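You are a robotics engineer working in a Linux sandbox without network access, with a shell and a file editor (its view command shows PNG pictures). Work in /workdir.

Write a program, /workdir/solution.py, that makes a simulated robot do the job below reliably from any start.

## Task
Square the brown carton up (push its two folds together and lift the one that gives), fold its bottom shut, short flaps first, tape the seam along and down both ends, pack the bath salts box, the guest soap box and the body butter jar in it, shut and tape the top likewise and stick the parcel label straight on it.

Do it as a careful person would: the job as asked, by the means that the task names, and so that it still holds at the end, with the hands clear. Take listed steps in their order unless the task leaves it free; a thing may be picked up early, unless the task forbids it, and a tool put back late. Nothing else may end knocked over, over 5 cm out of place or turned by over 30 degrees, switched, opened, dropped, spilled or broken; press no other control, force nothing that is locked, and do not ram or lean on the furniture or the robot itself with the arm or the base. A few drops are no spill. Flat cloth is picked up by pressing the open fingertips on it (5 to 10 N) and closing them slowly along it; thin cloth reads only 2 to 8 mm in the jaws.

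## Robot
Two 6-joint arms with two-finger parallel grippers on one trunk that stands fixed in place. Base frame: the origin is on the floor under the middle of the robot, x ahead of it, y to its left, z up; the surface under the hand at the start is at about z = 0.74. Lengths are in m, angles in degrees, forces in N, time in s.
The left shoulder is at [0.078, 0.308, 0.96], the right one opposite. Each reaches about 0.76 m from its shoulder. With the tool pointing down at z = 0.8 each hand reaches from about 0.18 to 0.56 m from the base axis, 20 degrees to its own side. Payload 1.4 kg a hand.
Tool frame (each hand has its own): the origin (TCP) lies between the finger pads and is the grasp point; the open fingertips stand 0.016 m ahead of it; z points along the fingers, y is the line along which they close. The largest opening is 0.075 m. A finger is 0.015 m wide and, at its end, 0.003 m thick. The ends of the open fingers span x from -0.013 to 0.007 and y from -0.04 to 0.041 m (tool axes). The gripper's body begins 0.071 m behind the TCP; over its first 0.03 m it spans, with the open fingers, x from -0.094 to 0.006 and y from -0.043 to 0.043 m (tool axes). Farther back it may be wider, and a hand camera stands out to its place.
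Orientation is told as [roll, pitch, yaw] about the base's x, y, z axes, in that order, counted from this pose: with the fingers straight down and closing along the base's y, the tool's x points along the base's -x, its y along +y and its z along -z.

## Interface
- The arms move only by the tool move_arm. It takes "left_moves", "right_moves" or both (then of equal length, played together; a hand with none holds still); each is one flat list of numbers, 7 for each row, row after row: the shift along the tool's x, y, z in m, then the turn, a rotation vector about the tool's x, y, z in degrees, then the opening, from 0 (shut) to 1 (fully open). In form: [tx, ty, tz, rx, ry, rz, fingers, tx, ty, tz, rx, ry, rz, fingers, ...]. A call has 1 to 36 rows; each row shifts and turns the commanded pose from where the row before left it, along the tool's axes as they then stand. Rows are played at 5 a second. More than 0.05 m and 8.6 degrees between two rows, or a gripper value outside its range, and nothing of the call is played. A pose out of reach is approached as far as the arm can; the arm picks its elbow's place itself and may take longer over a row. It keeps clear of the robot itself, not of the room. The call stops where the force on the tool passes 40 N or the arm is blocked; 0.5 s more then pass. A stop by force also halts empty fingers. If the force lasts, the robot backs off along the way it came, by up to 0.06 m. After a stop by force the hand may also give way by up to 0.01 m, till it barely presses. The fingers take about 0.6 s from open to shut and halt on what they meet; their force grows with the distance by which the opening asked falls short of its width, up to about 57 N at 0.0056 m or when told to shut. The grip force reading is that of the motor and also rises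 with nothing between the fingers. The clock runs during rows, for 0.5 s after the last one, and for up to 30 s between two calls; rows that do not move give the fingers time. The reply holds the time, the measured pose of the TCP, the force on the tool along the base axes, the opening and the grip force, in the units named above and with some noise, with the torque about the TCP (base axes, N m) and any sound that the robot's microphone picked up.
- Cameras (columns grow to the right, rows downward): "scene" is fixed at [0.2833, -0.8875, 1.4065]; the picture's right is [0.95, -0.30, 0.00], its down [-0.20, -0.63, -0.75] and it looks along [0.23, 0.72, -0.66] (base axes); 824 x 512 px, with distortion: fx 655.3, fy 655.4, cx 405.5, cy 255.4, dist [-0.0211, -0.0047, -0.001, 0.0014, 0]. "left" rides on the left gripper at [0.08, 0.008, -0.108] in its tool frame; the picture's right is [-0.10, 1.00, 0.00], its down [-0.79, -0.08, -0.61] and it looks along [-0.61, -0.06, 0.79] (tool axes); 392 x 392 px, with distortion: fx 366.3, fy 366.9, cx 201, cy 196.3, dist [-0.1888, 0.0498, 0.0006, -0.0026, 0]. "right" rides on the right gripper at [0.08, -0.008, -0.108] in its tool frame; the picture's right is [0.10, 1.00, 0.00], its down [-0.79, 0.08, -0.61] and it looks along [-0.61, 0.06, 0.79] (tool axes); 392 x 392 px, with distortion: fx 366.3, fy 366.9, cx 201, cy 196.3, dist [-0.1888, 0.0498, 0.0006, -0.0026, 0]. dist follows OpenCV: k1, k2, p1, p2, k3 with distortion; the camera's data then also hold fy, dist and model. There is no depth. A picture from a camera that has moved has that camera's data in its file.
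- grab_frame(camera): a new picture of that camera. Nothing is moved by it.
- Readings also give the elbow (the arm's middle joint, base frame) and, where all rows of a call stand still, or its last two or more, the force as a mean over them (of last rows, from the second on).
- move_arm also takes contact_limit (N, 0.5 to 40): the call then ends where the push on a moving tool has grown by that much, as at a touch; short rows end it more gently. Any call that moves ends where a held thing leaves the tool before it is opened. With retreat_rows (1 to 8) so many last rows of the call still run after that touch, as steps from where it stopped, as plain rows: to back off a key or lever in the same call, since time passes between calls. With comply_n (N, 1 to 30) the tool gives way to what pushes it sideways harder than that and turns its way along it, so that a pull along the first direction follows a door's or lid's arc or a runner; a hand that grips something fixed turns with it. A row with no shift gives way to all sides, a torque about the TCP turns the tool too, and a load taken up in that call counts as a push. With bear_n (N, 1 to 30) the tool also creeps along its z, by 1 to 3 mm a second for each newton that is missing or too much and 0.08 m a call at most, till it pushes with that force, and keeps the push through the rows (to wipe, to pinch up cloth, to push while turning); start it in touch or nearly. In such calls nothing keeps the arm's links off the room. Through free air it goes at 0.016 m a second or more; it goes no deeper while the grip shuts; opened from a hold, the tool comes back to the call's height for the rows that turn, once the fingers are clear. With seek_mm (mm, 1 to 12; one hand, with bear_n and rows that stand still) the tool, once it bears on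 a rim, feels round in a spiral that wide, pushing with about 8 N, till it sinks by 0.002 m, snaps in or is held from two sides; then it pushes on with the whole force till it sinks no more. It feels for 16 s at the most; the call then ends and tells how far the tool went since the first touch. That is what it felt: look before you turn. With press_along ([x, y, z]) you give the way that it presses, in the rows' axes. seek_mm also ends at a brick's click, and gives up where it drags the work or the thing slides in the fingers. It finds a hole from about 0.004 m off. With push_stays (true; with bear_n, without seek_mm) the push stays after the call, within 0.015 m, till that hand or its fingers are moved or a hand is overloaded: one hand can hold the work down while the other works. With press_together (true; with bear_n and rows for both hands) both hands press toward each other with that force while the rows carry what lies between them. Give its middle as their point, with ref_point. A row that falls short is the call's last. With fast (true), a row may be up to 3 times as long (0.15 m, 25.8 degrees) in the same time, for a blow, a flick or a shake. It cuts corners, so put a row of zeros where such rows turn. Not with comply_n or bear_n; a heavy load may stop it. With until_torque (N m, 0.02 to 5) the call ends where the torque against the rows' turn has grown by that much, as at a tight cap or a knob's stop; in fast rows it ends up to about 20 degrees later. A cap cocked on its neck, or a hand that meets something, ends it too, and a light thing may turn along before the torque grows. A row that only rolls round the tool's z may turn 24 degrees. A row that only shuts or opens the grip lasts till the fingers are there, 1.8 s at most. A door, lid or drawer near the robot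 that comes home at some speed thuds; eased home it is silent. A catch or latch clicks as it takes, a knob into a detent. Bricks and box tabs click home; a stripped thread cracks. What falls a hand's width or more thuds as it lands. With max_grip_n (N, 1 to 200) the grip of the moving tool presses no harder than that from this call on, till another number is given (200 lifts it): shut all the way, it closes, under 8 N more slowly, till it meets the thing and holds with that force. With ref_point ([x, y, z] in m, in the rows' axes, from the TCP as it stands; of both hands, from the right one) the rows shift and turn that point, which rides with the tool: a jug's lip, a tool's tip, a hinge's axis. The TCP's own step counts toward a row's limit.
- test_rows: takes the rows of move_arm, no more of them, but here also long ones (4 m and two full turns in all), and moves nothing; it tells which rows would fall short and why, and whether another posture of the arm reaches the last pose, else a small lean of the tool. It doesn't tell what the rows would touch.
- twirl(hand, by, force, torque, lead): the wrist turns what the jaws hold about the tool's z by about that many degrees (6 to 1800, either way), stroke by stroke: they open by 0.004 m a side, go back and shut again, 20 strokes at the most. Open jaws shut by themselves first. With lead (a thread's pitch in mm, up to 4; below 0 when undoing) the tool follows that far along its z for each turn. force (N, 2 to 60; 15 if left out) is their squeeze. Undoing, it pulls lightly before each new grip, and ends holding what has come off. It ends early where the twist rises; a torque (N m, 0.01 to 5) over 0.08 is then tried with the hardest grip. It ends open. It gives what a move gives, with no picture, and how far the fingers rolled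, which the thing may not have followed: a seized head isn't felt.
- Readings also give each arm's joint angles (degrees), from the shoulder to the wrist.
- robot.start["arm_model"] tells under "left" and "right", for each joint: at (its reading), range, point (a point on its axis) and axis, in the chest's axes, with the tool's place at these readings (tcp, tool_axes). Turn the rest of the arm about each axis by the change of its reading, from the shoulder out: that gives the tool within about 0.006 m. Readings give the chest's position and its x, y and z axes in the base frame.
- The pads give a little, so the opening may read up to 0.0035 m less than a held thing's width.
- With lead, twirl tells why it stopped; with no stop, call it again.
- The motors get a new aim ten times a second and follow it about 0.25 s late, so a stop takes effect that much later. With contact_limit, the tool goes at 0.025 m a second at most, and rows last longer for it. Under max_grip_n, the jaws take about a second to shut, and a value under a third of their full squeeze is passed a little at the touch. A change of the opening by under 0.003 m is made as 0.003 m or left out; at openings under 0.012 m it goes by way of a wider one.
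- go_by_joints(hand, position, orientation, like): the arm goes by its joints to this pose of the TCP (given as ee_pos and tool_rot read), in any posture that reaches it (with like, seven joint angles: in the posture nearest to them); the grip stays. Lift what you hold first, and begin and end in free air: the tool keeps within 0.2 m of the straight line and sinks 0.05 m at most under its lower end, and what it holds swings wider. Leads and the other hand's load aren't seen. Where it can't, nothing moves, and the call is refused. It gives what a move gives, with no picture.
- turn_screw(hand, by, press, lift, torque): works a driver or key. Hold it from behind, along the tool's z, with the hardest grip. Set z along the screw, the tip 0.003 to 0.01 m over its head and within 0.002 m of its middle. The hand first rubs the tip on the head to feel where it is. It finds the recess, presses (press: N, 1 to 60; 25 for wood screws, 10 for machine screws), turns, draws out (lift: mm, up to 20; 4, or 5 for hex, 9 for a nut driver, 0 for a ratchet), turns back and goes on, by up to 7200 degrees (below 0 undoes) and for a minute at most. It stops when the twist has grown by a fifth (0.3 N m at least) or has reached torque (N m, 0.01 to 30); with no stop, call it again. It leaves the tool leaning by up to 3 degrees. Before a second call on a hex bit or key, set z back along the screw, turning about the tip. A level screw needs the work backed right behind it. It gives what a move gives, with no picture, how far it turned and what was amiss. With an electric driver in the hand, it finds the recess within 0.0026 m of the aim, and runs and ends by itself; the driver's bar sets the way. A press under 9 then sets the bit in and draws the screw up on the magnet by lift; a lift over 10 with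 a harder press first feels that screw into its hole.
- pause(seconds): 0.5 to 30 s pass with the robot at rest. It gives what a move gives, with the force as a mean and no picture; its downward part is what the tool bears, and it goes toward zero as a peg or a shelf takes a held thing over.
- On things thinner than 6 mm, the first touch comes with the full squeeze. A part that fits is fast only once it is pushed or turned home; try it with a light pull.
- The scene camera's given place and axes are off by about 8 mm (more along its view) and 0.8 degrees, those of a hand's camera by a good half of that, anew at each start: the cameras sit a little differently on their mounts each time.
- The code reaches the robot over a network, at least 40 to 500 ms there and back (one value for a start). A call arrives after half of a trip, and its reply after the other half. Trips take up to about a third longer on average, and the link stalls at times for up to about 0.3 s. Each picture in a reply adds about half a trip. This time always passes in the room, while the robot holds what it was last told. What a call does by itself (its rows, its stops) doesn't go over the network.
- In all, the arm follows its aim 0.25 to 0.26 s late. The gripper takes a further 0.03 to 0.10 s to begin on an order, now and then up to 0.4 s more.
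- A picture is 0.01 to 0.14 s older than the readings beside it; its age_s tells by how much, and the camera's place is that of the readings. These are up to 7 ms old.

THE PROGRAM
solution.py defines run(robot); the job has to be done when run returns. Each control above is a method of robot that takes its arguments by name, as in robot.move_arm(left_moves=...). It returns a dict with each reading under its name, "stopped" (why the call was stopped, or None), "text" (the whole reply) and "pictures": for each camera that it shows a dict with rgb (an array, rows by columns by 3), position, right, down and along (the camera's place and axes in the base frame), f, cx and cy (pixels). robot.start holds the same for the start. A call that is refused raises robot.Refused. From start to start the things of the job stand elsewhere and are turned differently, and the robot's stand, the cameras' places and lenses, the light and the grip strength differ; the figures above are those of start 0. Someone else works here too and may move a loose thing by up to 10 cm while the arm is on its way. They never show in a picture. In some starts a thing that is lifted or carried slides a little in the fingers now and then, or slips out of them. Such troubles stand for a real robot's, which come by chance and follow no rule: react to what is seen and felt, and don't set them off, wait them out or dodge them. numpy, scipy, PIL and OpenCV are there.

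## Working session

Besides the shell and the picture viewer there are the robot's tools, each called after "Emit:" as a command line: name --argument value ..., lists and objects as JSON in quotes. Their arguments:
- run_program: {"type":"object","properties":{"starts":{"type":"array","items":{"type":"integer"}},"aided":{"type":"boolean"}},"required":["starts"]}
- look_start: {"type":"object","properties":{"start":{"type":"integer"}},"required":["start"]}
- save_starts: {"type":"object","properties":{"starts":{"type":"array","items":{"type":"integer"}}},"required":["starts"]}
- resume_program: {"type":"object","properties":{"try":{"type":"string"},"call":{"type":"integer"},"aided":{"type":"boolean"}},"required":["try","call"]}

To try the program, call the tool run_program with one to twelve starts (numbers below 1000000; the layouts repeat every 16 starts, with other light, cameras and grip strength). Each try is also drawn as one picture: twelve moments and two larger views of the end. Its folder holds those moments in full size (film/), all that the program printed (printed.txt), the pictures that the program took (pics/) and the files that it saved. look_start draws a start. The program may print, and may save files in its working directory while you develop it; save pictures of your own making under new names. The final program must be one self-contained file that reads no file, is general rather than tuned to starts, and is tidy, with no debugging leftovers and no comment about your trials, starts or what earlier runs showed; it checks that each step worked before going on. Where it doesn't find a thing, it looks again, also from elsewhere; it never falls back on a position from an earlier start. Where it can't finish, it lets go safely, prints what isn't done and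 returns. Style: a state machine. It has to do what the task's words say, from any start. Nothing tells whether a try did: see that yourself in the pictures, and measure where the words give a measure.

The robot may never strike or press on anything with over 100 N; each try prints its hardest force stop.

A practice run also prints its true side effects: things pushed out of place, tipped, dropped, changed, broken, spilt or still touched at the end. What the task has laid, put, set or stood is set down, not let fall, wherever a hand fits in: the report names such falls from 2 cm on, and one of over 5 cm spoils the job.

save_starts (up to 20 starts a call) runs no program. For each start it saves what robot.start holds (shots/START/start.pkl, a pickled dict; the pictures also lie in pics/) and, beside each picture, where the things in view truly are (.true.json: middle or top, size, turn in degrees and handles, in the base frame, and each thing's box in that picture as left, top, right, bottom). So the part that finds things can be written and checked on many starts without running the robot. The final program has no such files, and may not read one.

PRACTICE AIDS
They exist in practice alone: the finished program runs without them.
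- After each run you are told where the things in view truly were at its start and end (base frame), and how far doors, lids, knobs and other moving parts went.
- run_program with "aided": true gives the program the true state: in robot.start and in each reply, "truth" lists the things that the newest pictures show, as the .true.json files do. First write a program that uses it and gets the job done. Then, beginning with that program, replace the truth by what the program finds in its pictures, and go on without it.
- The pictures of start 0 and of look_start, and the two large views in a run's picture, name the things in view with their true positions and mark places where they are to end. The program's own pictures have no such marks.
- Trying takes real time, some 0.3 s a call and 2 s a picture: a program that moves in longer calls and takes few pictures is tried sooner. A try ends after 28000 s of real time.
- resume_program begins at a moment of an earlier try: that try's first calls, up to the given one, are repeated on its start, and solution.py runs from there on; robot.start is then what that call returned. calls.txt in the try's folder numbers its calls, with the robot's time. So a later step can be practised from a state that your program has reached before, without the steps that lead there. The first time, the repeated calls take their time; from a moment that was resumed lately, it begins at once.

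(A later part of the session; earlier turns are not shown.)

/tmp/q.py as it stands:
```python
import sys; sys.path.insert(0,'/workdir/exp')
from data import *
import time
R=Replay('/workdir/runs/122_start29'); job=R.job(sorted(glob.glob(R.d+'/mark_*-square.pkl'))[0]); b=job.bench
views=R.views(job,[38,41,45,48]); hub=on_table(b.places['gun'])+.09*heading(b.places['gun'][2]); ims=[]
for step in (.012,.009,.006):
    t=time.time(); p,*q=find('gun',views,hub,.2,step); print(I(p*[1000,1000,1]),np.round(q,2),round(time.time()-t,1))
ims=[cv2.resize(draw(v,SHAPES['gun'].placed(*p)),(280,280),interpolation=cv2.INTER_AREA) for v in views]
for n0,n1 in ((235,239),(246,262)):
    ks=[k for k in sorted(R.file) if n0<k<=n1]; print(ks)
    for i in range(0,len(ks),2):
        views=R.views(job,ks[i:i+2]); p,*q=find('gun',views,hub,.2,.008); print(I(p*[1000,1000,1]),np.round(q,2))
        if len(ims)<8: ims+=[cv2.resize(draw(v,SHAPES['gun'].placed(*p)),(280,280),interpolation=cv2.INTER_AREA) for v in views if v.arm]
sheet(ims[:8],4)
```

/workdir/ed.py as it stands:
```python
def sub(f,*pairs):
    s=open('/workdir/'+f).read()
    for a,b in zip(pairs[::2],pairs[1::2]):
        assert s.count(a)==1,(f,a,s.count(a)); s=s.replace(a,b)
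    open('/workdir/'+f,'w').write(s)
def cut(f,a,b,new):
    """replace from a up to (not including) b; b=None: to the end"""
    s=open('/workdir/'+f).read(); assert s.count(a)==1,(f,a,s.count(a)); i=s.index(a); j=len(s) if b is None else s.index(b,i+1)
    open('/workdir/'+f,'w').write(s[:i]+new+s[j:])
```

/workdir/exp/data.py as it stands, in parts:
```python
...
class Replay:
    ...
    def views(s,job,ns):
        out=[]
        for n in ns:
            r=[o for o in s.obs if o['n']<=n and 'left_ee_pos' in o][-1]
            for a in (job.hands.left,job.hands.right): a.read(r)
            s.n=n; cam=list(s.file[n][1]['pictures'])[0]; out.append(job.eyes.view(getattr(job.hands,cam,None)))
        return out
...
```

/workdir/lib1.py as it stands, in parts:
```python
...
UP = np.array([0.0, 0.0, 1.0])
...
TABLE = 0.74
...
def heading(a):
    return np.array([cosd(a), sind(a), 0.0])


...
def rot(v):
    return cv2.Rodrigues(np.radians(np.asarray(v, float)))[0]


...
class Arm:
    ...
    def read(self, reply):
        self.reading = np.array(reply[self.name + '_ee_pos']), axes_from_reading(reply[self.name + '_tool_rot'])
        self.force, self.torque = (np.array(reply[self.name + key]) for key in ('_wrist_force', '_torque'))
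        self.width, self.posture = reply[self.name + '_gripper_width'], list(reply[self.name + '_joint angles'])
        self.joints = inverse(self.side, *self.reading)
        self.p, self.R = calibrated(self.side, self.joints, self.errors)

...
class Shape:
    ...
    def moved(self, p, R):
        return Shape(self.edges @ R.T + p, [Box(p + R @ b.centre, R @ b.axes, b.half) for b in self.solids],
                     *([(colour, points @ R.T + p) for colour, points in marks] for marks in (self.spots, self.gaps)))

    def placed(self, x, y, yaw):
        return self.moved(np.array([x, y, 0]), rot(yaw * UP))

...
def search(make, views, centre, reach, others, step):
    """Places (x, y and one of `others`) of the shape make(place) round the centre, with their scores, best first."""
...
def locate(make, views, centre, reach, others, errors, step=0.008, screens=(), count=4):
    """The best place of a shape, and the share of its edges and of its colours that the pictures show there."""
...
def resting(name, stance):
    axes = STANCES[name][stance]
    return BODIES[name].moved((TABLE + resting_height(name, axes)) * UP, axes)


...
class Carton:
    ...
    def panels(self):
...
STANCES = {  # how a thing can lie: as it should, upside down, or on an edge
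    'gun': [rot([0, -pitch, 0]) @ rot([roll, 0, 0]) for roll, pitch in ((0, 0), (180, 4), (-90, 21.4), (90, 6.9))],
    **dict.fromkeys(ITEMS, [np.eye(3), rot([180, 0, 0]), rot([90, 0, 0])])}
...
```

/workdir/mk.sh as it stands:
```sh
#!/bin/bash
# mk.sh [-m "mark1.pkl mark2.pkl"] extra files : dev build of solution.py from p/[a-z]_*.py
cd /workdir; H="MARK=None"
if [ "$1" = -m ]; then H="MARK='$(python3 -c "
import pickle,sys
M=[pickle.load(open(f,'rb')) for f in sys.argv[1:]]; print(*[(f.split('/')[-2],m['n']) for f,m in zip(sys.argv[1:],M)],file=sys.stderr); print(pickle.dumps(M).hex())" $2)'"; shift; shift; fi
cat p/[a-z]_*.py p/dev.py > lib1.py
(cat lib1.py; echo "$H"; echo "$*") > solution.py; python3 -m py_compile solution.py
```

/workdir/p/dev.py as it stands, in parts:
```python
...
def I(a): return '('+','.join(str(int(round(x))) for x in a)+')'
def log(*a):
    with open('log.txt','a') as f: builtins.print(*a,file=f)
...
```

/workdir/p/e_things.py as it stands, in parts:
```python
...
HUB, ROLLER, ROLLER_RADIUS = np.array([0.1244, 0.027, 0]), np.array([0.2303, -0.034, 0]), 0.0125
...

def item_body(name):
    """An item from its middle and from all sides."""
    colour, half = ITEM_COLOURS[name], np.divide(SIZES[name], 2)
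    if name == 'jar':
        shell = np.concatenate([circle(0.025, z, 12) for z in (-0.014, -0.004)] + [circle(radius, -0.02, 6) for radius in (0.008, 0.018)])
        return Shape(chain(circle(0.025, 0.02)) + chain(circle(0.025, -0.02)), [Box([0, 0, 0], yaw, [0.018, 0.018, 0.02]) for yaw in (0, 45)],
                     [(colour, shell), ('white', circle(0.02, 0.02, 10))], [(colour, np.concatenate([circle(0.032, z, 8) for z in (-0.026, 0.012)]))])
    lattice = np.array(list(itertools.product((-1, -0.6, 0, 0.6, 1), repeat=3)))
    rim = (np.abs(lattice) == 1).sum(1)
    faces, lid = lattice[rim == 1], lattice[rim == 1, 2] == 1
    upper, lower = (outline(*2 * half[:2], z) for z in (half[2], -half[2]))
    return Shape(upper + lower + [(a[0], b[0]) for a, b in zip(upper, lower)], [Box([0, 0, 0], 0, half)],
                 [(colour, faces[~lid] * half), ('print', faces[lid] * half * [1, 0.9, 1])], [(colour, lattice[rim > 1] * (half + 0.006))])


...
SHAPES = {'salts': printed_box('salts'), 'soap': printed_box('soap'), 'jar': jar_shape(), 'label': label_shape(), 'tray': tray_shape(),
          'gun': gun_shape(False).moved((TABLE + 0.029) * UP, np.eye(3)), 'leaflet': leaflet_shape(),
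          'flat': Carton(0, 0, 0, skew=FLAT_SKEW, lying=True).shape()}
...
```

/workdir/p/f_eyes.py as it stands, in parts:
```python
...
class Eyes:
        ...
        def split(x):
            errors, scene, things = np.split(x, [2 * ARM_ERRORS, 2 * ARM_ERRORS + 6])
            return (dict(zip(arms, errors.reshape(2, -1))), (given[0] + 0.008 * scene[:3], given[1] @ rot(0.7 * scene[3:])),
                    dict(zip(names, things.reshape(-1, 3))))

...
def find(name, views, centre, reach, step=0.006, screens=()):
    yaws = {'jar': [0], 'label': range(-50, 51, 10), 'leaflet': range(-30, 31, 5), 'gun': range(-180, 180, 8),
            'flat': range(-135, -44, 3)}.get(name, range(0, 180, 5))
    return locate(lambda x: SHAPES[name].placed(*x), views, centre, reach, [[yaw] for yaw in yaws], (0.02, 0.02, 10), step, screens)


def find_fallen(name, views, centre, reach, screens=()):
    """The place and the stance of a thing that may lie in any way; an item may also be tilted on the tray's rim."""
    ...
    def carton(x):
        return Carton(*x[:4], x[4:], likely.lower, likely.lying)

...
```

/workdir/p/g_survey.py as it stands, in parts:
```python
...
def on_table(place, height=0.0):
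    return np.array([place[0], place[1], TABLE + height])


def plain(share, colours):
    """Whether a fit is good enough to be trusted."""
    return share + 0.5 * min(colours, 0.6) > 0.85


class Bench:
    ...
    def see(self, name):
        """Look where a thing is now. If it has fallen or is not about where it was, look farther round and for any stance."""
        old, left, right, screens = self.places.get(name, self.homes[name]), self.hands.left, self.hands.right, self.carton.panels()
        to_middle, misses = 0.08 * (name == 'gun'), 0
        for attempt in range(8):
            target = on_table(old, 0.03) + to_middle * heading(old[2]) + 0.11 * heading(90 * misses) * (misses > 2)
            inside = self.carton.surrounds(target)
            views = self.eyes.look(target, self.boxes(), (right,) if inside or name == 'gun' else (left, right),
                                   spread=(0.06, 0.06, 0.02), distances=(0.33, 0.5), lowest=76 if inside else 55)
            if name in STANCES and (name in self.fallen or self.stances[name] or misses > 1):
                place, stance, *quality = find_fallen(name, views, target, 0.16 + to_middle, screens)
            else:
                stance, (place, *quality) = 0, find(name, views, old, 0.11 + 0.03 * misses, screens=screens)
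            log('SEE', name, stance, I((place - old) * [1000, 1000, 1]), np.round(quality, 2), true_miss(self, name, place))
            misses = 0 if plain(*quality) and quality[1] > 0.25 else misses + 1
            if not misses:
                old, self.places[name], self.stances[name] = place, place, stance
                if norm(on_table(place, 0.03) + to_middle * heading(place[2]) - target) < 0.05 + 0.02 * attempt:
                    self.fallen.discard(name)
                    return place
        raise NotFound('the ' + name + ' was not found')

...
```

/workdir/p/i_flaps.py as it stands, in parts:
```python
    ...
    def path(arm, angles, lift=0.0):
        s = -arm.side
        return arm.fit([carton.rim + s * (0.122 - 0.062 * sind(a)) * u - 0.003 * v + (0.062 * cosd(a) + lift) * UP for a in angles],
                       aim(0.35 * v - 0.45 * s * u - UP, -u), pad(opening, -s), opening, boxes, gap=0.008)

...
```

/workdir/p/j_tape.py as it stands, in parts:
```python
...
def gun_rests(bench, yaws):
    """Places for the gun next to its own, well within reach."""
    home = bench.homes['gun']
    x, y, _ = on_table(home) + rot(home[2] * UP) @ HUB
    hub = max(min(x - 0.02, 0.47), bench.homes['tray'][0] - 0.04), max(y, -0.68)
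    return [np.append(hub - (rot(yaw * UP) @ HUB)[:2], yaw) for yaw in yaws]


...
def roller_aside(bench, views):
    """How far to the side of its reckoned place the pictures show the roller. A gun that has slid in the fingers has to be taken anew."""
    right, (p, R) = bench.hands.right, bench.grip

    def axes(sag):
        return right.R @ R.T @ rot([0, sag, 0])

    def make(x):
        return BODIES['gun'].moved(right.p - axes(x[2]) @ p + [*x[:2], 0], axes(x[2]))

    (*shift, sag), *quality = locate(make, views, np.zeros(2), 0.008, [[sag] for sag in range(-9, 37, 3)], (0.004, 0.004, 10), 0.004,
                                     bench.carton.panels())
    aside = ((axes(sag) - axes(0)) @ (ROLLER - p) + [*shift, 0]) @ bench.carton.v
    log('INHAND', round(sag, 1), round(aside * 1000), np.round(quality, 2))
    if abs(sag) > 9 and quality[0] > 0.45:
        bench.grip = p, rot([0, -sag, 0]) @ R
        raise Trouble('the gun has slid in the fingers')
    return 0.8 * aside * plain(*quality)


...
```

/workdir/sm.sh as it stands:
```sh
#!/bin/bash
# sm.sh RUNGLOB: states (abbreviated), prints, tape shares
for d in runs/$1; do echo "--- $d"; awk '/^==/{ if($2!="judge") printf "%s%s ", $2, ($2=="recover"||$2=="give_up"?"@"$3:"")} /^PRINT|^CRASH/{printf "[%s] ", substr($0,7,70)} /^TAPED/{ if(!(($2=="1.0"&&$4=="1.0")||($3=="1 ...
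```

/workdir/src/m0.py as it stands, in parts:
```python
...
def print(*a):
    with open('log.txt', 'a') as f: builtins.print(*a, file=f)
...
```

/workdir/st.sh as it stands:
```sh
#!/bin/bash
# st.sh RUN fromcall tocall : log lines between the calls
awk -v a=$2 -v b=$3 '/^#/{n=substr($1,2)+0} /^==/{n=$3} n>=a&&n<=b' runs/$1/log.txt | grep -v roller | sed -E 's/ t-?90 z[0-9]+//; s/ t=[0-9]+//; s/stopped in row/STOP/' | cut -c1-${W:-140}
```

```bash
cd /workdir && cat > /tmp/e.py <<'E'
from ed import *
sub('p/f_eyes.py','''    return locate(lambda x: SHAPES[name].placed(*x), views, centre, reach, [[yaw] for yaw in yaws], (0.02, 0.02, 10), step, screens)
''','''    place, *quality = locate(lambda x: SHAPES[name].placed(*x), views, centre, reach, [[yaw] for yaw in yaws], (0.02, 0.02, 10), step, screens)
    if name == 'gun':  # its roll outweighs its handle, so try all ways round the roll
        hub, *quality = locate(lambda x: SHAPES[name].placed(*gun_place(*x)), views, gun_hub(place), 0.004,
                               [[yaw] for yaw in range(-180, 180, 3)], (0.02, 0.02, 10), 0.004, screens)
        place = gun_place(*hub)
    return place, *quality
''')
sub('p/e_things.py','''def item_body(''','''def gun_hub(place):
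    """Where the roll's middle is when the gun lies at this place."""
    return place[:2] + (rot(place[2] * UP) @ HUB)[:2]


def gun_place(x, y, yaw):
    """The place of the gun that has its roll here."""
    return np.array([x, y, yaw]) - rot(yaw * UP) @ HUB


def item_body(''')
sub('p/j_tape.py','''    home = bench.homes['gun']
    x, y, _ = on_table(home) + rot(home[2] * UP) @ HUB
    hub = max(min(x - 0.02, 0.47), bench.homes['tray'][0] - 0.04), max(y, -0.68)
    return [np.append(hub - (rot(yaw * UP) @ HUB)[:2], yaw) for yaw in yaws]
''','''    x, y = gun_hub(bench.homes['gun'])
    return [gun_place(max(min(x - 0.02, 0.47), bench.homes['tray'][0] - 0.04), max(y, -0.68), yaw) for yaw in yaws]
''','    return 0.8 * aside * plain(*quality)\n','    return 0.8 * aside * (quality[0] > 0.6)\n')
sub('p/g_survey.py',"plain(*quality) and quality[1] > 0.25 else","plain(*quality) and quality[1] > (0.45 if name == 'gun' else 0.25) else")
E
PYTHONPATH=. python3 /tmp/e.py; ./mk.sh "TROUBLES=6"; python3 -W ignore /tmp/q.py; grep -h "^SEE gun [123]" runs/11[0-9]*/log.txt runs/12*/log.txt | awk '{print $3,$5,$6,$7,$8}' | sort | uniq | head -40 | tr '\n' ';'; sed -n '/^def find_fallen/,/^def find_carton/p' p/f_eyes.py
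```

```text
(460,-639,-24) [0.96 0.99] 2.9
(460,-639,-24) [0.96 0.99] 3.5
(460,-639,-24) [0.96 0.99] 7.1
[238, 239]
(458,-639,-24) [0.95 0.93]
[249, 250, 253, 254, 257, 258, 261, 262]
(458,-639,-24) [0.96 0.91]
(458,-640,-24) [0.97 0.88]
(458,-639,-24) [0.98 0.9 ]
(458,-639,-24) [0.96 0.93]
1 [0.32 0.51] miss(-7,-6,3) tilt176;1 [0.33 0.43] miss(-4,-4,-4) tilt176;1 [0.35 0.43] miss(-9,-6,3) tilt176;1 [0.36 0.44] miss(-8,-6,3) tilt176;1 [0.36 0.48] miss(-8,-6,3) tilt176;1 [0.36 0.61] miss(26,1,2) tilt176;1 [0.37 0.44] miss(-8,-6,3) tilt176;1 [0.37 0.5 ] miss(-8,-6,3);1 [0.37 0.57] miss(25,3,4) tilt176;1 [0.38 0.41] miss(-9,-6,3) tilt176;1 [0.38 0.42] miss(-9,-6,3) tilt176;1 [0.38 0.44] miss(-8,-6,3) tilt176;1 [0.38 0.51] miss(-8,-6,3) tilt176;1 [0.38 0.6 ] miss(-2,5,4);1 [0.39 0.42] miss(-8,-6,2) tilt176;1 [0.39 0.57] miss(-3,6,4) tilt176;1 [0.4 0.54] miss(-2,4,3) tilt176;1 [0.4 0.59] miss(25,3,4) tilt176;1 [0.46 0.6 ] miss(8,-10,3);1 [0.5 0.64] miss(-2,10,-6) tilt175;1 [0.53 0.52] miss(-2,11,-6) tilt175;1 [0.6 0.77] miss(6,-1,1) tilt175;1 [0.65 0.75] miss(7,0,1) tilt175;1 [0.66 0.73] miss(3,-1,0) tilt175;1 [0.76 0.53] miss(3,-4,0) tilt175;2 [0.21 0. ] miss(-351,-167,77);2 [0.49 0.69] miss(-8,-3,0) tilt90;2 [0.65 0.73] miss(1,-3,1) tilt90;2 [0.71 0.73] miss(1,-3,0) tilt90;2 [0.74 0.74] miss(3,-2,0) tilt90;2 [0.75 0.95] miss(0,0,0) tilt90;2 [0.75 0.97] miss(3,-2,0) tilt90;3 [0.47 0. ] miss(-388,-148,84);3 [0.68 0. ] miss(-557,-384,-23);3 [0.98 0. ] miss(-340,-312,-22);def find_fallen(name, views, centre, reach, screens=()):
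    """The place and the stance of a thing that may lie in any way; an item may also be tilted on the tray's rim."""
    shapes, flat = [resting(name, stance) for stance in range(len(STANCES[name]))], 0.01 if name == 'gun' else 1

    def make(x):
        tilt = rot([*x[4:6], 0])
        return shapes[round(x[3])].moved((TABLE + x[6]) * UP - TABLE * tilt[:, 2], tilt).placed(*x[:3])

    others = [(yaw, stance, 0, 0, 0) for stance in range(len(shapes)) for yaw in range(-180, 180, 10)]
    x, *quality = locate(make, views, centre, reach, others, (0.02, 0.02, 10, 1, 8 * flat, 8 * flat, 0.005 * flat), 0.01, screens, 10)
    return x[:3], round(x[3]), *quality


def find_carton(views, likely, reach, turns, skews=None):
```

```bash
cd /workdir && cat > /tmp/e.py <<'E'
from ed import *
cut('p/f_eyes.py','def find_fallen','def find_carton','''def find_fallen(name, views, centre, reach, screens=()):
    """The place and the stance of a thing that may lie in any way; an item may also be tilted on the tray's rim."""
    middle, free = (HUB, 0.01) if name == 'gun' else (np.zeros(3), 1)
    middles = [axes @ middle * [1, 1, 0] for axes in STANCES[name]]
    shapes = [resting(name, stance).moved(-middle, np.eye(3)) for stance, middle in enumerate(middles)]

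    def make(x):
        tilt = rot([*x[4:6], 0])
        return shapes[round(x[3])].moved((TABLE + x[6]) * UP - TABLE * tilt[:, 2], tilt).placed(*x[:3])

    others = [(yaw, stance, 0, 0, 0) for stance in range(len(shapes)) for yaw in range(-180, 180, 6 if name == 'gun' else 10)]
    x, *quality = locate(make, views, centre, reach, others, (0.02, 0.02, 10, 1, 8 * free, 8 * free, 0.005 * free), 0.008, screens, 10)
    return x[:3] - rot(x[2] * UP) @ middles[round(x[3])], round(x[3]), *quality


''')
sub('p/g_survey.py','find_fallen(name, views, target, 0.16 + to_middle, screens)','find_fallen(name, views, target, 0.16 + to_middle / 2, screens)')
E
PYTHONPATH=. python3 /tmp/e.py; ./mk.sh "TROUBLES=6"; cat > /tmp/q.py <<'E'
import sys; sys.path.insert(0,'/workdir/exp')
from data import *
import re,time
n=0
for d in sorted(glob.glob('/workdir/runs/11[0-9]*')+glob.glob('/workdir/runs/122*')):
    B=open(d+'/log.txt').read().split('== '); R=None
    for pb,blk in zip(B,B[1:]):
        m=re.search(r'SEE gun (\d) .*',blk)
        if not m or not (m[1]!='0' or re.search(r'SEE gun 0 \(-?\d\d',m[0])): continue
        R=R or Replay(d); n0=int(blk.split()[1]); mk=glob.glob(d+f'/mark_{n0:04d}-{blk.split()[0]}.pkl')
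        if not mk: continue
        job=R.job(mk[0]); b=job.bench; old=b.places['gun']; last=int(([n0]+re.findall(r'^#(\d+)',blk[:m.start()],re.M))[-1]); ks=[k for k in sorted(R.file) if k>last][:2]
        try: views=R.views(job,ks)
        except Exception as e: continue
        t=time.time(); p,st,*q=find_fallen('gun',views,on_table(old,.03)+.08*heading(old[2]),.2,b.carton.panels()); print(d[-11:],m[0][8:70],'| now',st,I((p-old)*[1000,1000,1]),np.round(q,2),round(time.time()-t),flush=True); n+=1
        if n>22: sys.exit()
E
python3 -W ignore /tmp/q.py
```

```text
113_start15 1 (326,-25,-141) [0.38 0.41] miss(-9,-6,3) tilt176 | now 1 (335,-18,-143) [0.75 0.78] 15
113_start15 1 (332,-13,-140) [0.38 0.6 ] miss(-2,5,4) tilt176 | now 1 (335,-18,-143) [0.79 0.81] 13
113_start15 1 (326,-25,-141) [0.39 0.42] miss(-8,-6,2) tilt176 | now 1 (335,-18,-143) [0.79 0.81] 14
113_start15 1 (326,-24,-141) [0.37 0.44] miss(-8,-6,3) tilt176 | now 1 (335,-18,-143) [0.77 0.77] 14
114_start15 3 (-46,-47,-150) [0.98 0.  ] miss(-340,-312,-22) tilt0 | now 3 (45,-45,-150) [0.59 0.  ] 12
115_start15 2 (-3,5,-2) [0.75 0.95] miss(0,0,0) tilt90 | now 2 (2,5,-2) [0.7  0.95] 12
116_start15 2 (6,-15,4) [0.75 0.97] miss(3,-2,0) tilt90 | now 2 (10,-21,7) [0.64 0.97] 13
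117_start15 1 (3,0,1) [0.6  0.77] miss(6,-1,1) tilt175 | now 1 (0,3,-1) [0.62 0.76] 13
117_start15 1 (0,2,0) [0.65 0.75] miss(7,0,1) tilt175 | now 1 (-4,1,-2) [0.74 0.6 ] 13
118_start17 0 (-57,20,0) [0.88 0.84] miss(1,0,0) tilt0 | now 0 (-56,20,1) [0.9  0.84] 13
118_start17 0 (-53,-31,2) [0.8  0.82] miss(5,-4,1) tilt0 | now 0 (-55,-28,0) [0.88 0.82] 14
118_start25 0 (98,108,-130) [0.61 0.37] miss(45,249,-14) tilt0 | now 0 (54,-141,64) [0.85 0.88] 12
118_start26 0 (-47,-28,1) [0.88 0.7 ] miss(0,-2,1) tilt0 | now 0 (-48,-26,0) [0.88 0.7 ] 15
118_start29 0 (14,2,1) [0.93 0.97] miss(0,1,0) tilt0 | now 0 (14,2,1) [0.86 0.91] 13
118_start29 0 (-53,-17,2) [0.93 0.84] miss(-1,1,-1) tilt0 | now 0 (-52,-18,2) [0.87 0.88] 12
122_start22 0 (-51,-25,3) [0.82 0.93] miss(1,-5,2) tilt0 | now 0 (-52,-21,2) [0.89 0.86] 12
122_start25 0 (-53,-38,0) [0.86 0.88] miss(1,3,-1) tilt0 | now 0 (-52,-40,1) [0.9  0.89] 13
122_start26 0 (-23,-8,-32) [0.92 0.81] miss(1,-1,0) tilt0 | now 0 (-22,-9,-31) [0.92 0.81] 14
122_start26 0 (-78,-67,2) [0.9  0.73] miss(0,-2,0) tilt0 | now 0 (-78,-67,2) [0.9  0.73] 12
122_start29 0 (-34,-98,-48) [0.71 0.29] miss(217,-112,-31) tilt0 | now 0 (-252,15,-198) [0.9  0.88] 12
122_start29 0 (-17,-15,-10) [0.68 0.28] miss(200,-127,-42) tilt0 | now 0 (-218,113,-149) [0.91 0.81] 12
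```

```bash
cd /workdir && W=130 ./st.sh 122_start22 535 600 | grep -v "^#\|rooms" | head -24; cat p/k_pack.py | sed -n '/^def pack(/,$p'
```

```text
CONFIRM salts (0,-2,0) [0.79 0.75] miss(1,-4,0) tilt0
width 0.052
PRINT pack: STOP 4 (left hand): the held thing left the tool; the commanded pose is now the measured one
== recover 550
== judge 553
CARTON up(451,-231,-90,90)(1,0,4,-1) 700 0.78 miss(1,-2,1,-1)(0,0,1,-1)
IN salts(-326,-7,23)t0 soap(-37,-34,22)t0 jar(48,-35,27)t0
== pack 561
SEE salts 0 (2,-3,-182) [0.78 0.4 ] miss(-4,-1,-2) tilt0
relay salts (336,73,105) 0 15
CONFIRM salts (5,-2,182) [0.86 0.69] miss(0,-3,-1) tilt0
width 0.052
== pack 584
SEE salts 0 (-2,2,0) [0.86 0.83] miss(0,-1,0) tilt0
CONFIRM salts (0,0,-1) [1.   0.61] miss(1,-1,0) tilt0
width 0.052
def pack(bench, name):
    """Set the item in the carton, or first within the right hand's reach; False if neither can be done."""
    right, carton = bench.hands.right, bench.carton
    (rooms, poses), (takes, yaws) = packing_poses(bench, name), ways_to_take(bench, right, name)
    grips = rooms > rooms.max() - 0.004
    scores = np.where(grips, takes + 0.5 * (rooms - rooms.max()), -1)
    log('rooms', name, I(rooms * 1000), I(rotvec(poses[scores.argmax()][1] @ ITEM_GRIPS[scores.argmax()].T)), 'direct', round(scores.max() * 1000))
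    if scores.max() < 0.005 and hand_over(bench, name, grips, max(0, scores.max() + 0.004)):
        return True
    if scores.max() < 0:
        return False
    grip = scores.argmax()
    take_item(bench, right, name, yaws[grip], grip)
    p, R = poses[grip]
    inward = -carton.v * ((p - carton.place) @ carton.v)
    steps = ((0.21, 0.8), (0.17, 0.7), (0.13, 0.6), (0.09, 0.4), (0.055, 0))
    way = right.fit([p + height * UP + share * inward for height, share in steps], R, np.zeros(3), 0.5, surroundings(carton), gap=0.008)
    set_down(bench, right, name, [(p, R, 0.0) for p, R, _ in way] + [(p + 0.015 * UP, R, 0.0), (p, R, 0.0)])
    bench.places[name] = np.array([*p[:2], carton.yaw])
    return True
```

Emit:
run_program --starts '[31,32,33,34,35,36,37,38,39,41,42,43]' --aided true

```text
start 31: the simulator could not run this start; take another

start 32: the simulator could not run this start; take another

start 33: the simulator could not run this start; take another

start 34: the simulator could not run this start; take another

start 35: the simulator could not run this start; take another

start 36: the simulator could not run this start; take another

start 37: the simulator could not run this start; take another

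start 38: the simulator could not run this start; take another

start 39: the simulator could not run this start; take another

start 41: the simulator could not run this start; take another

start 42: the simulator could not run this start; take another

start 43: the simulator could not run this start; take another
```

```bash
cd /workdir && ls runs | tail -3 && df -h /workdir /tmp | tail -2 && du -sh runs && free -m | head -2 && python3 -c "import ast;ast.parse(open('solution.py').read());print('parses')" && ls -la solution.py
```

```text
123_start41
123_start42
123_start43
/dev/vda        252G  7.3G   74G   9% /
/dev/vda        252G  7.3G   74G   9% /
5.8G	runs
               total        used        free      shared  buff/cache   available
Mem:            3984         371        3625          13         222        3613
parses
-rw-r--r-- 1 agent agent 138617 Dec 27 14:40 solution.py
```

Emit:
run_program --starts '[44]' --aided true

```text
start 44: the program ran to its end; ended at 2185 s after 1160 calls; force stops 1, the hardest at 40 N; side effects: none; picture: runs/124_start44/film.png
truly, at the start (base frame, m): brown carton middle [0.433, -0.267, 0.742], turned -82.0 degrees; bath salts box middle [0.49, 0.0, 0.763], turned -90.0 degrees; brown carton inside top [0.389, -0.274, 0.828], turned -82.0 degrees; guest soap box middle [0.395, 0.042, 0.759], turned -90.0 degrees; body butter jar middle [0.395, -0.055, 0.764], turned -90.0 degrees; parcel label middle [0.601, -0.024, 0.815], turned -92.0 degrees; brown carton left bottom flap middle [0.339, -0.246, 0.749], turned to 0.0 degrees (shut 90.0, open 0.0); brown carton front bottom flap middle [0.34, -0.281, 0.742], turned to 0.0 degrees (shut 90.0, open 0.0); brown carton left wall middle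 [0.428, -0.233, 0.749], turned to 2.0 degrees (shut 90.0, open 0.0); brown carton back bottom flap middle [0.365, -0.449, 0.752], turned to 0.0 degrees (shut 90.0, open 0.0); brown carton right bottom flap middle [0.374, -0.483, 0.745], turned to -0.0 degrees (shut 90.0, open 0.0); brown carton back wall middle [0.458, -0.436, 0.752], turned to 178.0 degrees (shut 90.0, open 0.0); brown carton left top flap middle [0.517, -0.22, 0.749], turned to 0.0 degrees (shut 90.0, open 0.0); brown carton right wall middle [0.463, -0.471, 0.745], turned to 2.0 degrees (shut 90.0, open 0.0); brown carton front top flap middle [0.526, -0.254, 0.742], turned to 0.0 degrees (shut 90.0, open 0.0); brown carton back top flap middle [0.55, -0.422, 0.752], turned to 0.0 degrees (shut 90.0, open 0.0)
truly, at the end (base frame, m): brown carton middle [0.545, -0.282, 0.792], turned -86.0 degrees; parcel label middle [0.418, -0.292, 0.845], turned -176.0 degrees; brown carton back top flap middle [0.415, -0.29, 0.843], turned to 90.2 degrees (shut 90.0, open 0.0); brown carton right top flap middle [0.465, -0.366, 0.839], turned to 89.9 degrees (shut 90.0, open 0.0); brown carton front top flap middle [0.502, -0.285, 0.843], turned to 90.1 degrees (shut 90.0, open 0.0); brown carton back wall middle [0.372, -0.293, 0.792], turned to 89.7 degrees (shut 90.0, open 0.0); brown carton right wall middle [0.467, -0.409, 0.792], turned to 90.3 degrees (shut 90.0, open 0.0); brown carton left top flap middle [0.453, -0.209, 0.839], turned to 89.9 degrees (shut 90.0, open 0.0); brown carton left wall middle [0.45, -0.166, 0.792], turned to 90.3 degrees (shut 90.0, open 0.0); blue tape gun middle [0.48, -0.707, 0.769], turned 23.0 degrees; carton leaflet middle [0.775, -0.345, 0.873], turned -88.0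 degrees
truly, parts that move: brown carton left bottom flap turns from 90 (shut) to 0 (open) degrees: 0 at the start, 0 to 103.4 on the way, 89.7 at the end; brown carton front bottom flap turns from 90 (shut) to 0 (open) degrees: 0 at the start, -4.5 to 90.3 on the way, 90 at the end; brown carton left wall turns from 90 (shut) to 0 (open) degrees: 2 at the start, 2 to 135 on the way, 90.3 at the end; brown carton back bottom flap turns from 90 (shut) to 0 (open) degrees: 0 at the start, -5.8 to 90.3 on the way, 90 at the end; brown carton right bottom flap turns from 90 (shut) to 0 (open) degrees: -0 at the start, -0 to 108.1 on the way, 89.7 at the end; brown carton back wall turns from 90 (shut) to 0 (open) degrees: 178 at the start, 45 to 178 on the way, 89.7 at the end; brown carton left top flap turns from 90 (shut) to 0 (open) degrees: 0 at the start, 0 to 107.7 on the way, 89.9 at the end; brown carton right wall turns from 90 (shut) to 0 (open) degrees: 2 at the start, 2 to 135 on the way, 90.3 at the end
far_flap: the long flap is not between the fingers
shift: stopped in row 4 (left hand): the force on the tool passed its limit at 40 N (the readings
```

```bash
cd /workdir && ./sm.sh "124*" | cut -c1-500; n=$(grep -n "PRINT far_flap" runs/124_start44/log.txt | head -1 | cut -d: -f1); sed -n "$((n-22)),$((n+32))p" runs/124_start44/log.txt | sed -E 's/ t-?90 z[0-9]+//' | cut -c1-150; sed -n 1,148p p/i_flaps.py
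```

```text
--- runs/124_start44
survey square stand short_flaps far_flap [far_flap: the long flap is not between the fingers] recover@183 shift shift far_flap near_flap tape tape tape TAPE tape turn_over PACK6 shift [shift: stopped in row 4 (left hand): the force on the tool passed its ] recover@700 shift FLAPS tape TAPE return_gun return_gun label press_label check_label finish END label(2,-41,2) yaw-0.0 tilt0(2,2)
CONFIRM legs(456,-269,-90,88)(0,60,-2,58) 290 232 0.77 miss(1,-1,0,1)(-1,-1,0,-1)
#159 L(435,-203,926)e(-2,0,3)f(0,2,3)w0 legs(455,-268,-90,88)(2,61,-1,93) 
#161 L(438,-206,923)e(0,-2,0)f(3,-2,5)w0 legs(455,-268,-90,88)(2,61,-1,96) 
#162 R(535,-341,1031)e(-5,-1,1)f(-8,0,-4)w75 legs(480,-239,-80,88)(1,61,-1,98) 
#164 R(539,-340,1029)e(-1,-1,-1)f(-7,0,-4)w75 legs(480,-239,-80,88)(1,61,-1,98) 
#165 R(551,-339,937)e(-3,0,1)f(1,1,12)w75 legs(484,-239,-80,88)(-1,92,-3,98) 
#166 R(559,-340,946)e(0,0,0)f(1,0,7)w75 legs(493,-242,-76,88)(-2,100,-1,98) 
#167 R(563,-340,946)e(7,0,7)f(-8,1,6)w64 legs(493,-244,-75,88)(-1,91,-1,98) 
#168 R(562,-339,943)e(15,0,12)f(4,0,6)w52 legs(493,-244,-74,88)(-1,91,-1,98) 
#169 R(558,-340,940)e(17,-1,15)f(4,1,7)w41 legs(492,-245,-74,87)(-1,88,-1,98) 
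#170 R(554,-341,942)e(13,-1,14)f(3,1,6)w41 legs(491,-245,-74,88)(-1,89,-1,98) 
#171 R(552,-340,947)e(12,-1,16)f(4,0,9)w37 legs(490,-245,-74,88)(-4,77,-1,98) 
#172 R(552,-340,946)e(12,0,14)f(0,-1,9)w23 legs(489,-246,-74,87)(-4,71,-1,98) 
#173 R(552,-341,946)e(12,-1,15)f(0,0,8)w11 legs(489,-246,-74,87)(-4,68,-1,98) 
#174 R(551,-340,945)e(11,-1,13)f(1,-1,7)w0 legs(488,-246,-74,88)(-4,66,-1,98) t89 z877 
#175 R(551,-340,944)e(11,-1,13)f(1,-1,9)w0 legs(488,-246,-74,88)(-4,66,-1,98) t89 z877 
#176 R(556,-340,943)e(12,0,15)f(-5,0,8)w0 legs(489,-246,-74,87)(-3,66,-1,98) the right wrist leant on something, up to 12 N
#177 L(440,-122,1031)e(2,2,-10)f(7,-6,3)w0 legs(489,-245,-74,88)(-2,66,-1,59) the right wrist leant on something, up to 12 N
#178 L(521,-129,969)e(1,2,-3)f(0,0,4)w38 legs(490,-247,-74,86)(-2,66,-2,59) the right wrist leant on something, up to 12 N
#180 L(520,-131,972)e(0,0,-1)f(-6,5,2)w38 legs(490,-247,-74,86)(-2,66,-2,59) the right wrist leant on something, up to 11 N
#181 L(533,-180,975)e(3,-1,10)f(-7,6,1)w38 legs(492,-248,-75,87)(-3,66,-3,65) the right wrist leant on something, up to 12 N
#182 L(531,-181,971)e(2,-1,7)f(-1,1,2)w0 legs(492,-248,-75,87)(-3,66,-3,59) the right wrist leant on something, up to 12 N
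PRINT far_flap: the long flap is not between the fingers
== recover 183 t=363
#184 L(532,-181,972)e(1,-1,0)f(-6,6,1)w0 legs(492,-248,-75,87)(-3,66,-2,59) the right wrist leant on something, up to 12 N
#185 L(528,-144,1059)e(4,-2,-2)f(0,-2,-4)w0 legs(492,-248,-75,87)(-3,66,-2,59) the right wrist leant on something, up to 13 N
#186 R(560,-340,948)e(2,0,4)f(1,1,3)w0 legs(492,-248,-75,87)(-3,66,-2,59) the right wrist leant on something, up to 12 N
#187 R(530,-343,1073)e(3,-2,1)f(1,1,-4)w0 legs(490,-249,-76,88)(-1,66,-2,58) the right wrist leant on something, up to 5 N
== judge 187 t=370
#188 R(381,-307,1141)e(4,4,-2)f(1,-1,-2)w75 legs(490,-249,-76,88)(-1,66,-2,58) 
#189 L(421,-29,1144)e(3,-2,-2)f(-5,0,-1)w75 legs(490,-249,-76,88)(-1,66,-2,58) 
#190 L(421,-27,1144)e(2,-2,-2)f(-7,-1,-2)w75 legs(490,-249,-76,88)(-1,66,-2,58) 
CARTON legs(492,-248,-75,87)(-1,66,-3,58) 620 0.78 miss(2,1,1,-1)(1,0,-1,0)
== shift 194 t=382
lead right [3, -15, 1] -8
#195 L(371,376,1007)e(6,-6,-1)f(6,1,2)w75 legs(490,-249,-76,88)(-1,66,-2,58) 
#196 R(479,-222,977)e(0,-4,-3)f(-1,1,2)w45 legs(490,-249,-76,88)(-1,66,-2,58) 
#198 R(479,-219,980)e(0,-1,0)f(-5,3,0)w45 legs(490,-249,-76,88)(-1,66,-2,58) 
CONFIRM legs(493,-245,-75,87)(0,66,-4,59) 102 92 0.67 miss(3,4,1,-1)(1,0,-2,1)
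#202 R(463,-177,955)e(-7,-1,1)f(8,-4,3)w45 legs(488,-245,-76,86)(-1,66,-2,58) 
#203 R(466,-176,955)e(-4,0,1)f(0,0,1)w3 legs(489,-244,-77,87)(0,61,-2,58) 
#204 R(446,-188,957)e(-1,3,0)f(5,-2,3)w2 legs(460,-258,-89,87)(-2,61,-3,58) t88 z880 
#205 R(448,-185,956)e(0,1,2)f(6,-5,7)w2 legs(460,-257,-90,86)(-2,61,-3,58) t88 z880 
#207 R(448,-185,956)e(0,1,2)f(1,-2,6)w3 legs(460,-257,-90,86)(-3,61,-3,59) t88 z880 
#208 R(447,-228,978)e(2,0,-2)f(-5,4,-1)w45 legs(470,-257,-90,86)(-2,61,-2,58) 
== judge 208 t=413
#209 L(415,-23,1161)e(1,0,-3)f(-9,1,-4)w75 legs(470,-257,-90,86)(-2,61,-2,58) 
CARTON legs(472,-256,-90,86)(0,63,-3,56) 395 0.81 miss(2,1,0,0)(2,2,-1,-2)
== shift 213 t=418
lead right [3, -15, 1] 0
#214 L(368,379,1009)e(4,-3,1)f(6,1,3)w75 legs(470,-257,-90,86)(-2,61,-2,58) 
#215 R(470,-227,984)e(3,-6,0)f(-2,1,1)w45 legs(470,-257,-90,86)(-2,61,-2,58) 
#217 R(464,-220,981)e(-2,1,-2)f(4,-2,1)w45 legs(470,-257,-90,86)(-2,61,-2,58) 
CONFIRM legs(483,-258,-95,92)(-2,64,-2,7) 173 160 0.72 miss(13,-1,-5,5)(0,3,0,-51)
#221 R(461,-174,955)e(-7,5,-1)f(6,-4,1)w45 legs(471,-256,-90,86)(-2,61,-2,58) 
# ---------------------------------------------------------------- folding the four flaps

def long_flaps(carton):
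    """Room that the hands leave to the long flaps while these stand."""
    return [Box(carton.rim + side * 0.1 * carton.slant, carton.axes, [0.12, 0.017, 0.088]) for side in (-1, 1)]


def crease_short_flaps(bench):
    """Both hands push the short flaps in past level, which also squares the tube; they stay partly folded."""
    hands, carton = bench.hands, bench.carton
    u, v, boxes, opening = carton.u, carton.v, bench.boxes('carton') + long_flaps(carton), 0.6

    def path(arm, angles, lift=0.0):
        s = -arm.side
        return arm.fit([carton.rim + s * (0.122 - 0.062 * sind(a)) * u - 0.003 * v + (0.062 * cosd(a) + lift) * UP for a in angles],
                       aim(0.35 * v - 0.45 * s * u - UP, -u), pad(opening, -s), opening, boxes, gap=0.008)

    for arm, flap in ((hands.left, 3), (hands.right, 1)):
        start = [carton.flaps[flap] - 20]
        hands.travel(arm, path(arm, start, 0.05) + path(arm, start), bench.boxes())
    bench.confirm_carton(hands.left, hands.right)
    for angles in ((0, 15, 30), (45, 60), (75, 90), (100, 110)):
        if angles[0] > min(carton.flaps[[1, 3]]) - 35:
            hands.move(path(hands.left, angles), path(hands.right, angles), step=0.01)
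            log('lag', *(round(1000 * norm(arm.p - arm.goal[0])) for arm in (hands.left, hands.right)))
            if max(norm(arm.p - arm.goal[0]) for arm in (hands.left, hands.right)) > 0.024:
                raise Trouble('the short flaps jam')
    hands.wait(2)
    hands.move(*(path(arm, (90, 70, 50)) + path(arm, [30], 0.04) for arm in (hands.left, hands.right)))
    carton.skew, carton.flaps[[1, 3]] = 90, 60


def fold_far_flap(bench):
    """With both short flaps held down, on which it would jam, the right hand bends the far flap over them; the left goes on.

    The flap is as long as the fingers, so they shut at a lean and drawn back, else its edge catches in the palm.
    """
    hands, carton = bench.hands, bench.carton
    left, right, u, v = hands.left, hands.right, carton.u, carton.v
    hinge, boxes = carton.rim + SHORT / 2 * carton.slant + 0.068 * u, bench.boxes('carton')

    def straddle(lean, before, back=0.0, opening=1.0):
        R = aim(sind(lean) * v - cosd(lean) * UP, x=u)
        return hinge - before * v - 0.004 * UP - R @ (pad(opening, 1) + [0, 0, back]), R, opening

    def pinch(lean, opening, back=0.012):
        R = aim(sind(lean) * v - cosd(lean) * UP, x=u)
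        return hinge + 0.002 * (UP + v) - back * R[:, 2], R, opening

    lean = next((lean for lean in range(20, 40) if right.can(*straddle(lean, 0.01, 0.1), boxes)), 40)
    log('lean', lean)
    press = left.fit([carton.rim - along * u - 0.015 * v + height * UP for along, height in ((0.1, 0.1), (0.075, 0.05), (0.065, -0.004))],
                     aim(u + 0.2 * v - UP, v), boxes=boxes + long_flaps(carton), other=right.balls(straddle(lean, 0.02)))
    hands.travel(left, press[:1], bench.boxes())
    bench.confirm_carton(left)
    hands.move(press[1:], step=0.02)
    hands.settle(left)
    hands.travel(right, [straddle(lean, 0, 0.1)], boxes + carton.panels())
    hands.settle(right)
    hands.move(right=[straddle(lean, 0.01, 0.05), straddle(lean, 0.02)], step=0.015)
    hands.move(right=straddle(40, 0.008), turn=5)
    bend = [right.pressing(straddle(lean, 0.003, 0, opening), -force * (UP + 0.3 * v))
            for lean, opening, force in ((40, 0.85, 1), (40, 0.7, 2.5), (40, 0.55, 3), (50, 0.55, 2.5))]
    for pose in bend + [pinch(50, opening, 0.018) for opening in (0.5, 0.3, 0.15, 0, 0)]:
        with contextlib.suppress(Slipped):
            hands.move(right=pose, turn=4)
    if right.width > 0.012:
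        raise Trouble('the fingers do not shut on the far flap')
    hands.move(right=pinch(50, 0))
    hands.move(left.backed(0.05 * UP - 0.02 * u, 0.12 * UP - 0.08 * u))
    miss, along = right.p - right.goal[0], right.R[:, 2]
    bench.carton = Carton(*(carton.place + miss - along * miss[2] / along[2])[:2], carton.yaw, carton.skew, (0, 88, 50, 88), carton.lower)
    turn_flat(bench, 2, release=[pinch(50, 0.6)] * 2 + [pinch(48, 0.6, 0.06), pinch(42, 0.6, 0.12)])


def on_long_flap(carton, flap, angle, slant, opening=0.0, back=0.0):
    """The left hand's pose with its fingers round the left edge of a long flap that is folded by this angle."""
    middle, axes, _, depth = carton.wall(flap)
    outward = (axes @ rot([angle, 0, 0]))[:, 2]
    R = aim(cosd(slant) * carton.u - sind(slant) * outward, x=-outward)
    point = middle + depth / 2 * UP + 0.058 * outward - (LONG / 2 - 0.027) * carton.u
    return point - R @ (TIP + [0, 0, back]), R, opening


def pinch_long_flap(bench, flap, later, alone=True):
    """Gives the fingers' slant, which is chosen to suit the later (carton, angle) too."""
    hands, left, carton, boxes = bench.hands, bench.hands.left, bench.carton, bench.boxes('carton')
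    start, opening = carton.flaps[flap], 0.8 if alone else 0.5

    def lack(slant):
        poses = [on_long_flap(each, flap, angle, slant) for each, angle in later] + [on_long_flap(carton, flap, start, slant, back=0.05)]
        return sum(left.lacks(p, R, left.shape(0.5), boxes).sum() for p, R, _ in poses) + 0.1 * abs(slant - 15)

    slant = min(range(0, 46, 5), key=lack)
    hands.travel(left, [on_long_flap(carton, flap, start, slant, opening, 0.05)], boxes + carton.panels())
    (bench.confirm_carton if alone else hands.settle)(left)
    hands.move(on_long_flap(carton, flap, start, slant, opening), step=0.015)
    hands.move((None, None, 0.0), max_grip_n=200)
    if not 0.001 < left.width < 0.008:
        raise Trouble('the long flap is not between the fingers')
    return slant


def lead(bench, way, dislikes, lift=0.0, press=0.0):
    """Pinch a flap from above and take it along as it is in the cartons of the way; flaps are the likelier the less disliked."""
    hands, carton, boxes = bench.hands, bench.carton, bench.boxes('carton')

    def pinch(each, flap, slant, side, opening=0.0, back=0.0):
        along, _, outward = (each.wall(flap)[1] @ rot([each.flaps[flap], 0, 0])).T
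        R = aim(sind(slant) * along - cosd(slant) * outward, x=side * along)
        return each.on_flap(flap, each.flaps[flap], FLAP - 0.03 + back) - R @ TIP, R, opening

    def ease(choice):
        arm, flap, slant, side = choice
        return min(0.025, *(arm.margin(*pinch(each, flap, slant, side, 0, back)[:2], hand_balls(0.6, False), boxes + each.panels())
                            for each in way[::2] for back in (0, 0.05))) - 0.0001 * abs(slant) - dislikes[flap]

    arm, *grip = max(itertools.product((hands.left, hands.right), dislikes, range(-45, 46, 15), (1, -1)), key=ease)
    log('lead', arm.name, grip, round(1000 * ease((arm, *grip))))
    if ease((arm, *grip)) < -0.03:
        raise Trouble('no flap is within reach')
    hands.travel(arm, [pinch(carton, *grip, 0.6, 0.05)], boxes + carton.panels())
    bench.confirm_carton(arm)
    hands.go(arm, pinch(carton, *grip, 0.6), step=0.015)
    hands.go(arm, (None, None, 0.0), max_grip_n=200)
    if not 0.001 < arm.width < 0.008:
        raise Trouble('the flap is not between the fingers')
    hands.go(arm, [arm.pressing(pinch(each, *grip, 0, lift), -press * UP) for each in way], step=0.012, turn=4)
    hands.go(arm, pinch(way[-1], *grip))
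    bench.carton = way[-1]
    hands.settle(arm)
    hands.go(arm, [pinch(way[-1], *grip, 0.6, back) for back in (0, 0, 0.05)], step=0.015)


def tow(bench, way):
    """The right hand's open fingertips push the far flap from inside, to where it is in the cartons of the way."""
    hands, right, carton = bench.hands, bench.hands.right, bench.carton

    def behind(each, gap=0.0, lift=0.0):
        point = each.on_flap(2, each.flaps[2], FLAP - 0.025) - (CARD + gap) * each.v + lift * UP
        return right.fit([point], aim(0.5 * each.v - UP, -each.u), np.array([-0.012, 0, 0.014]), 0.8,
                         bench.boxes('carton') + each.panels(), gap=0.008)[0]

    hands.travel(right, [behind(carton, 0.025, 0.06)], bench.boxes())
    bench.confirm_carton(right)
    hands.move(right=behind(carton, 0.02), step=0.015)
    hands.settle(right)
    hands.move(right=[behind(each) for each in way], step=0.008, turn=4)
```

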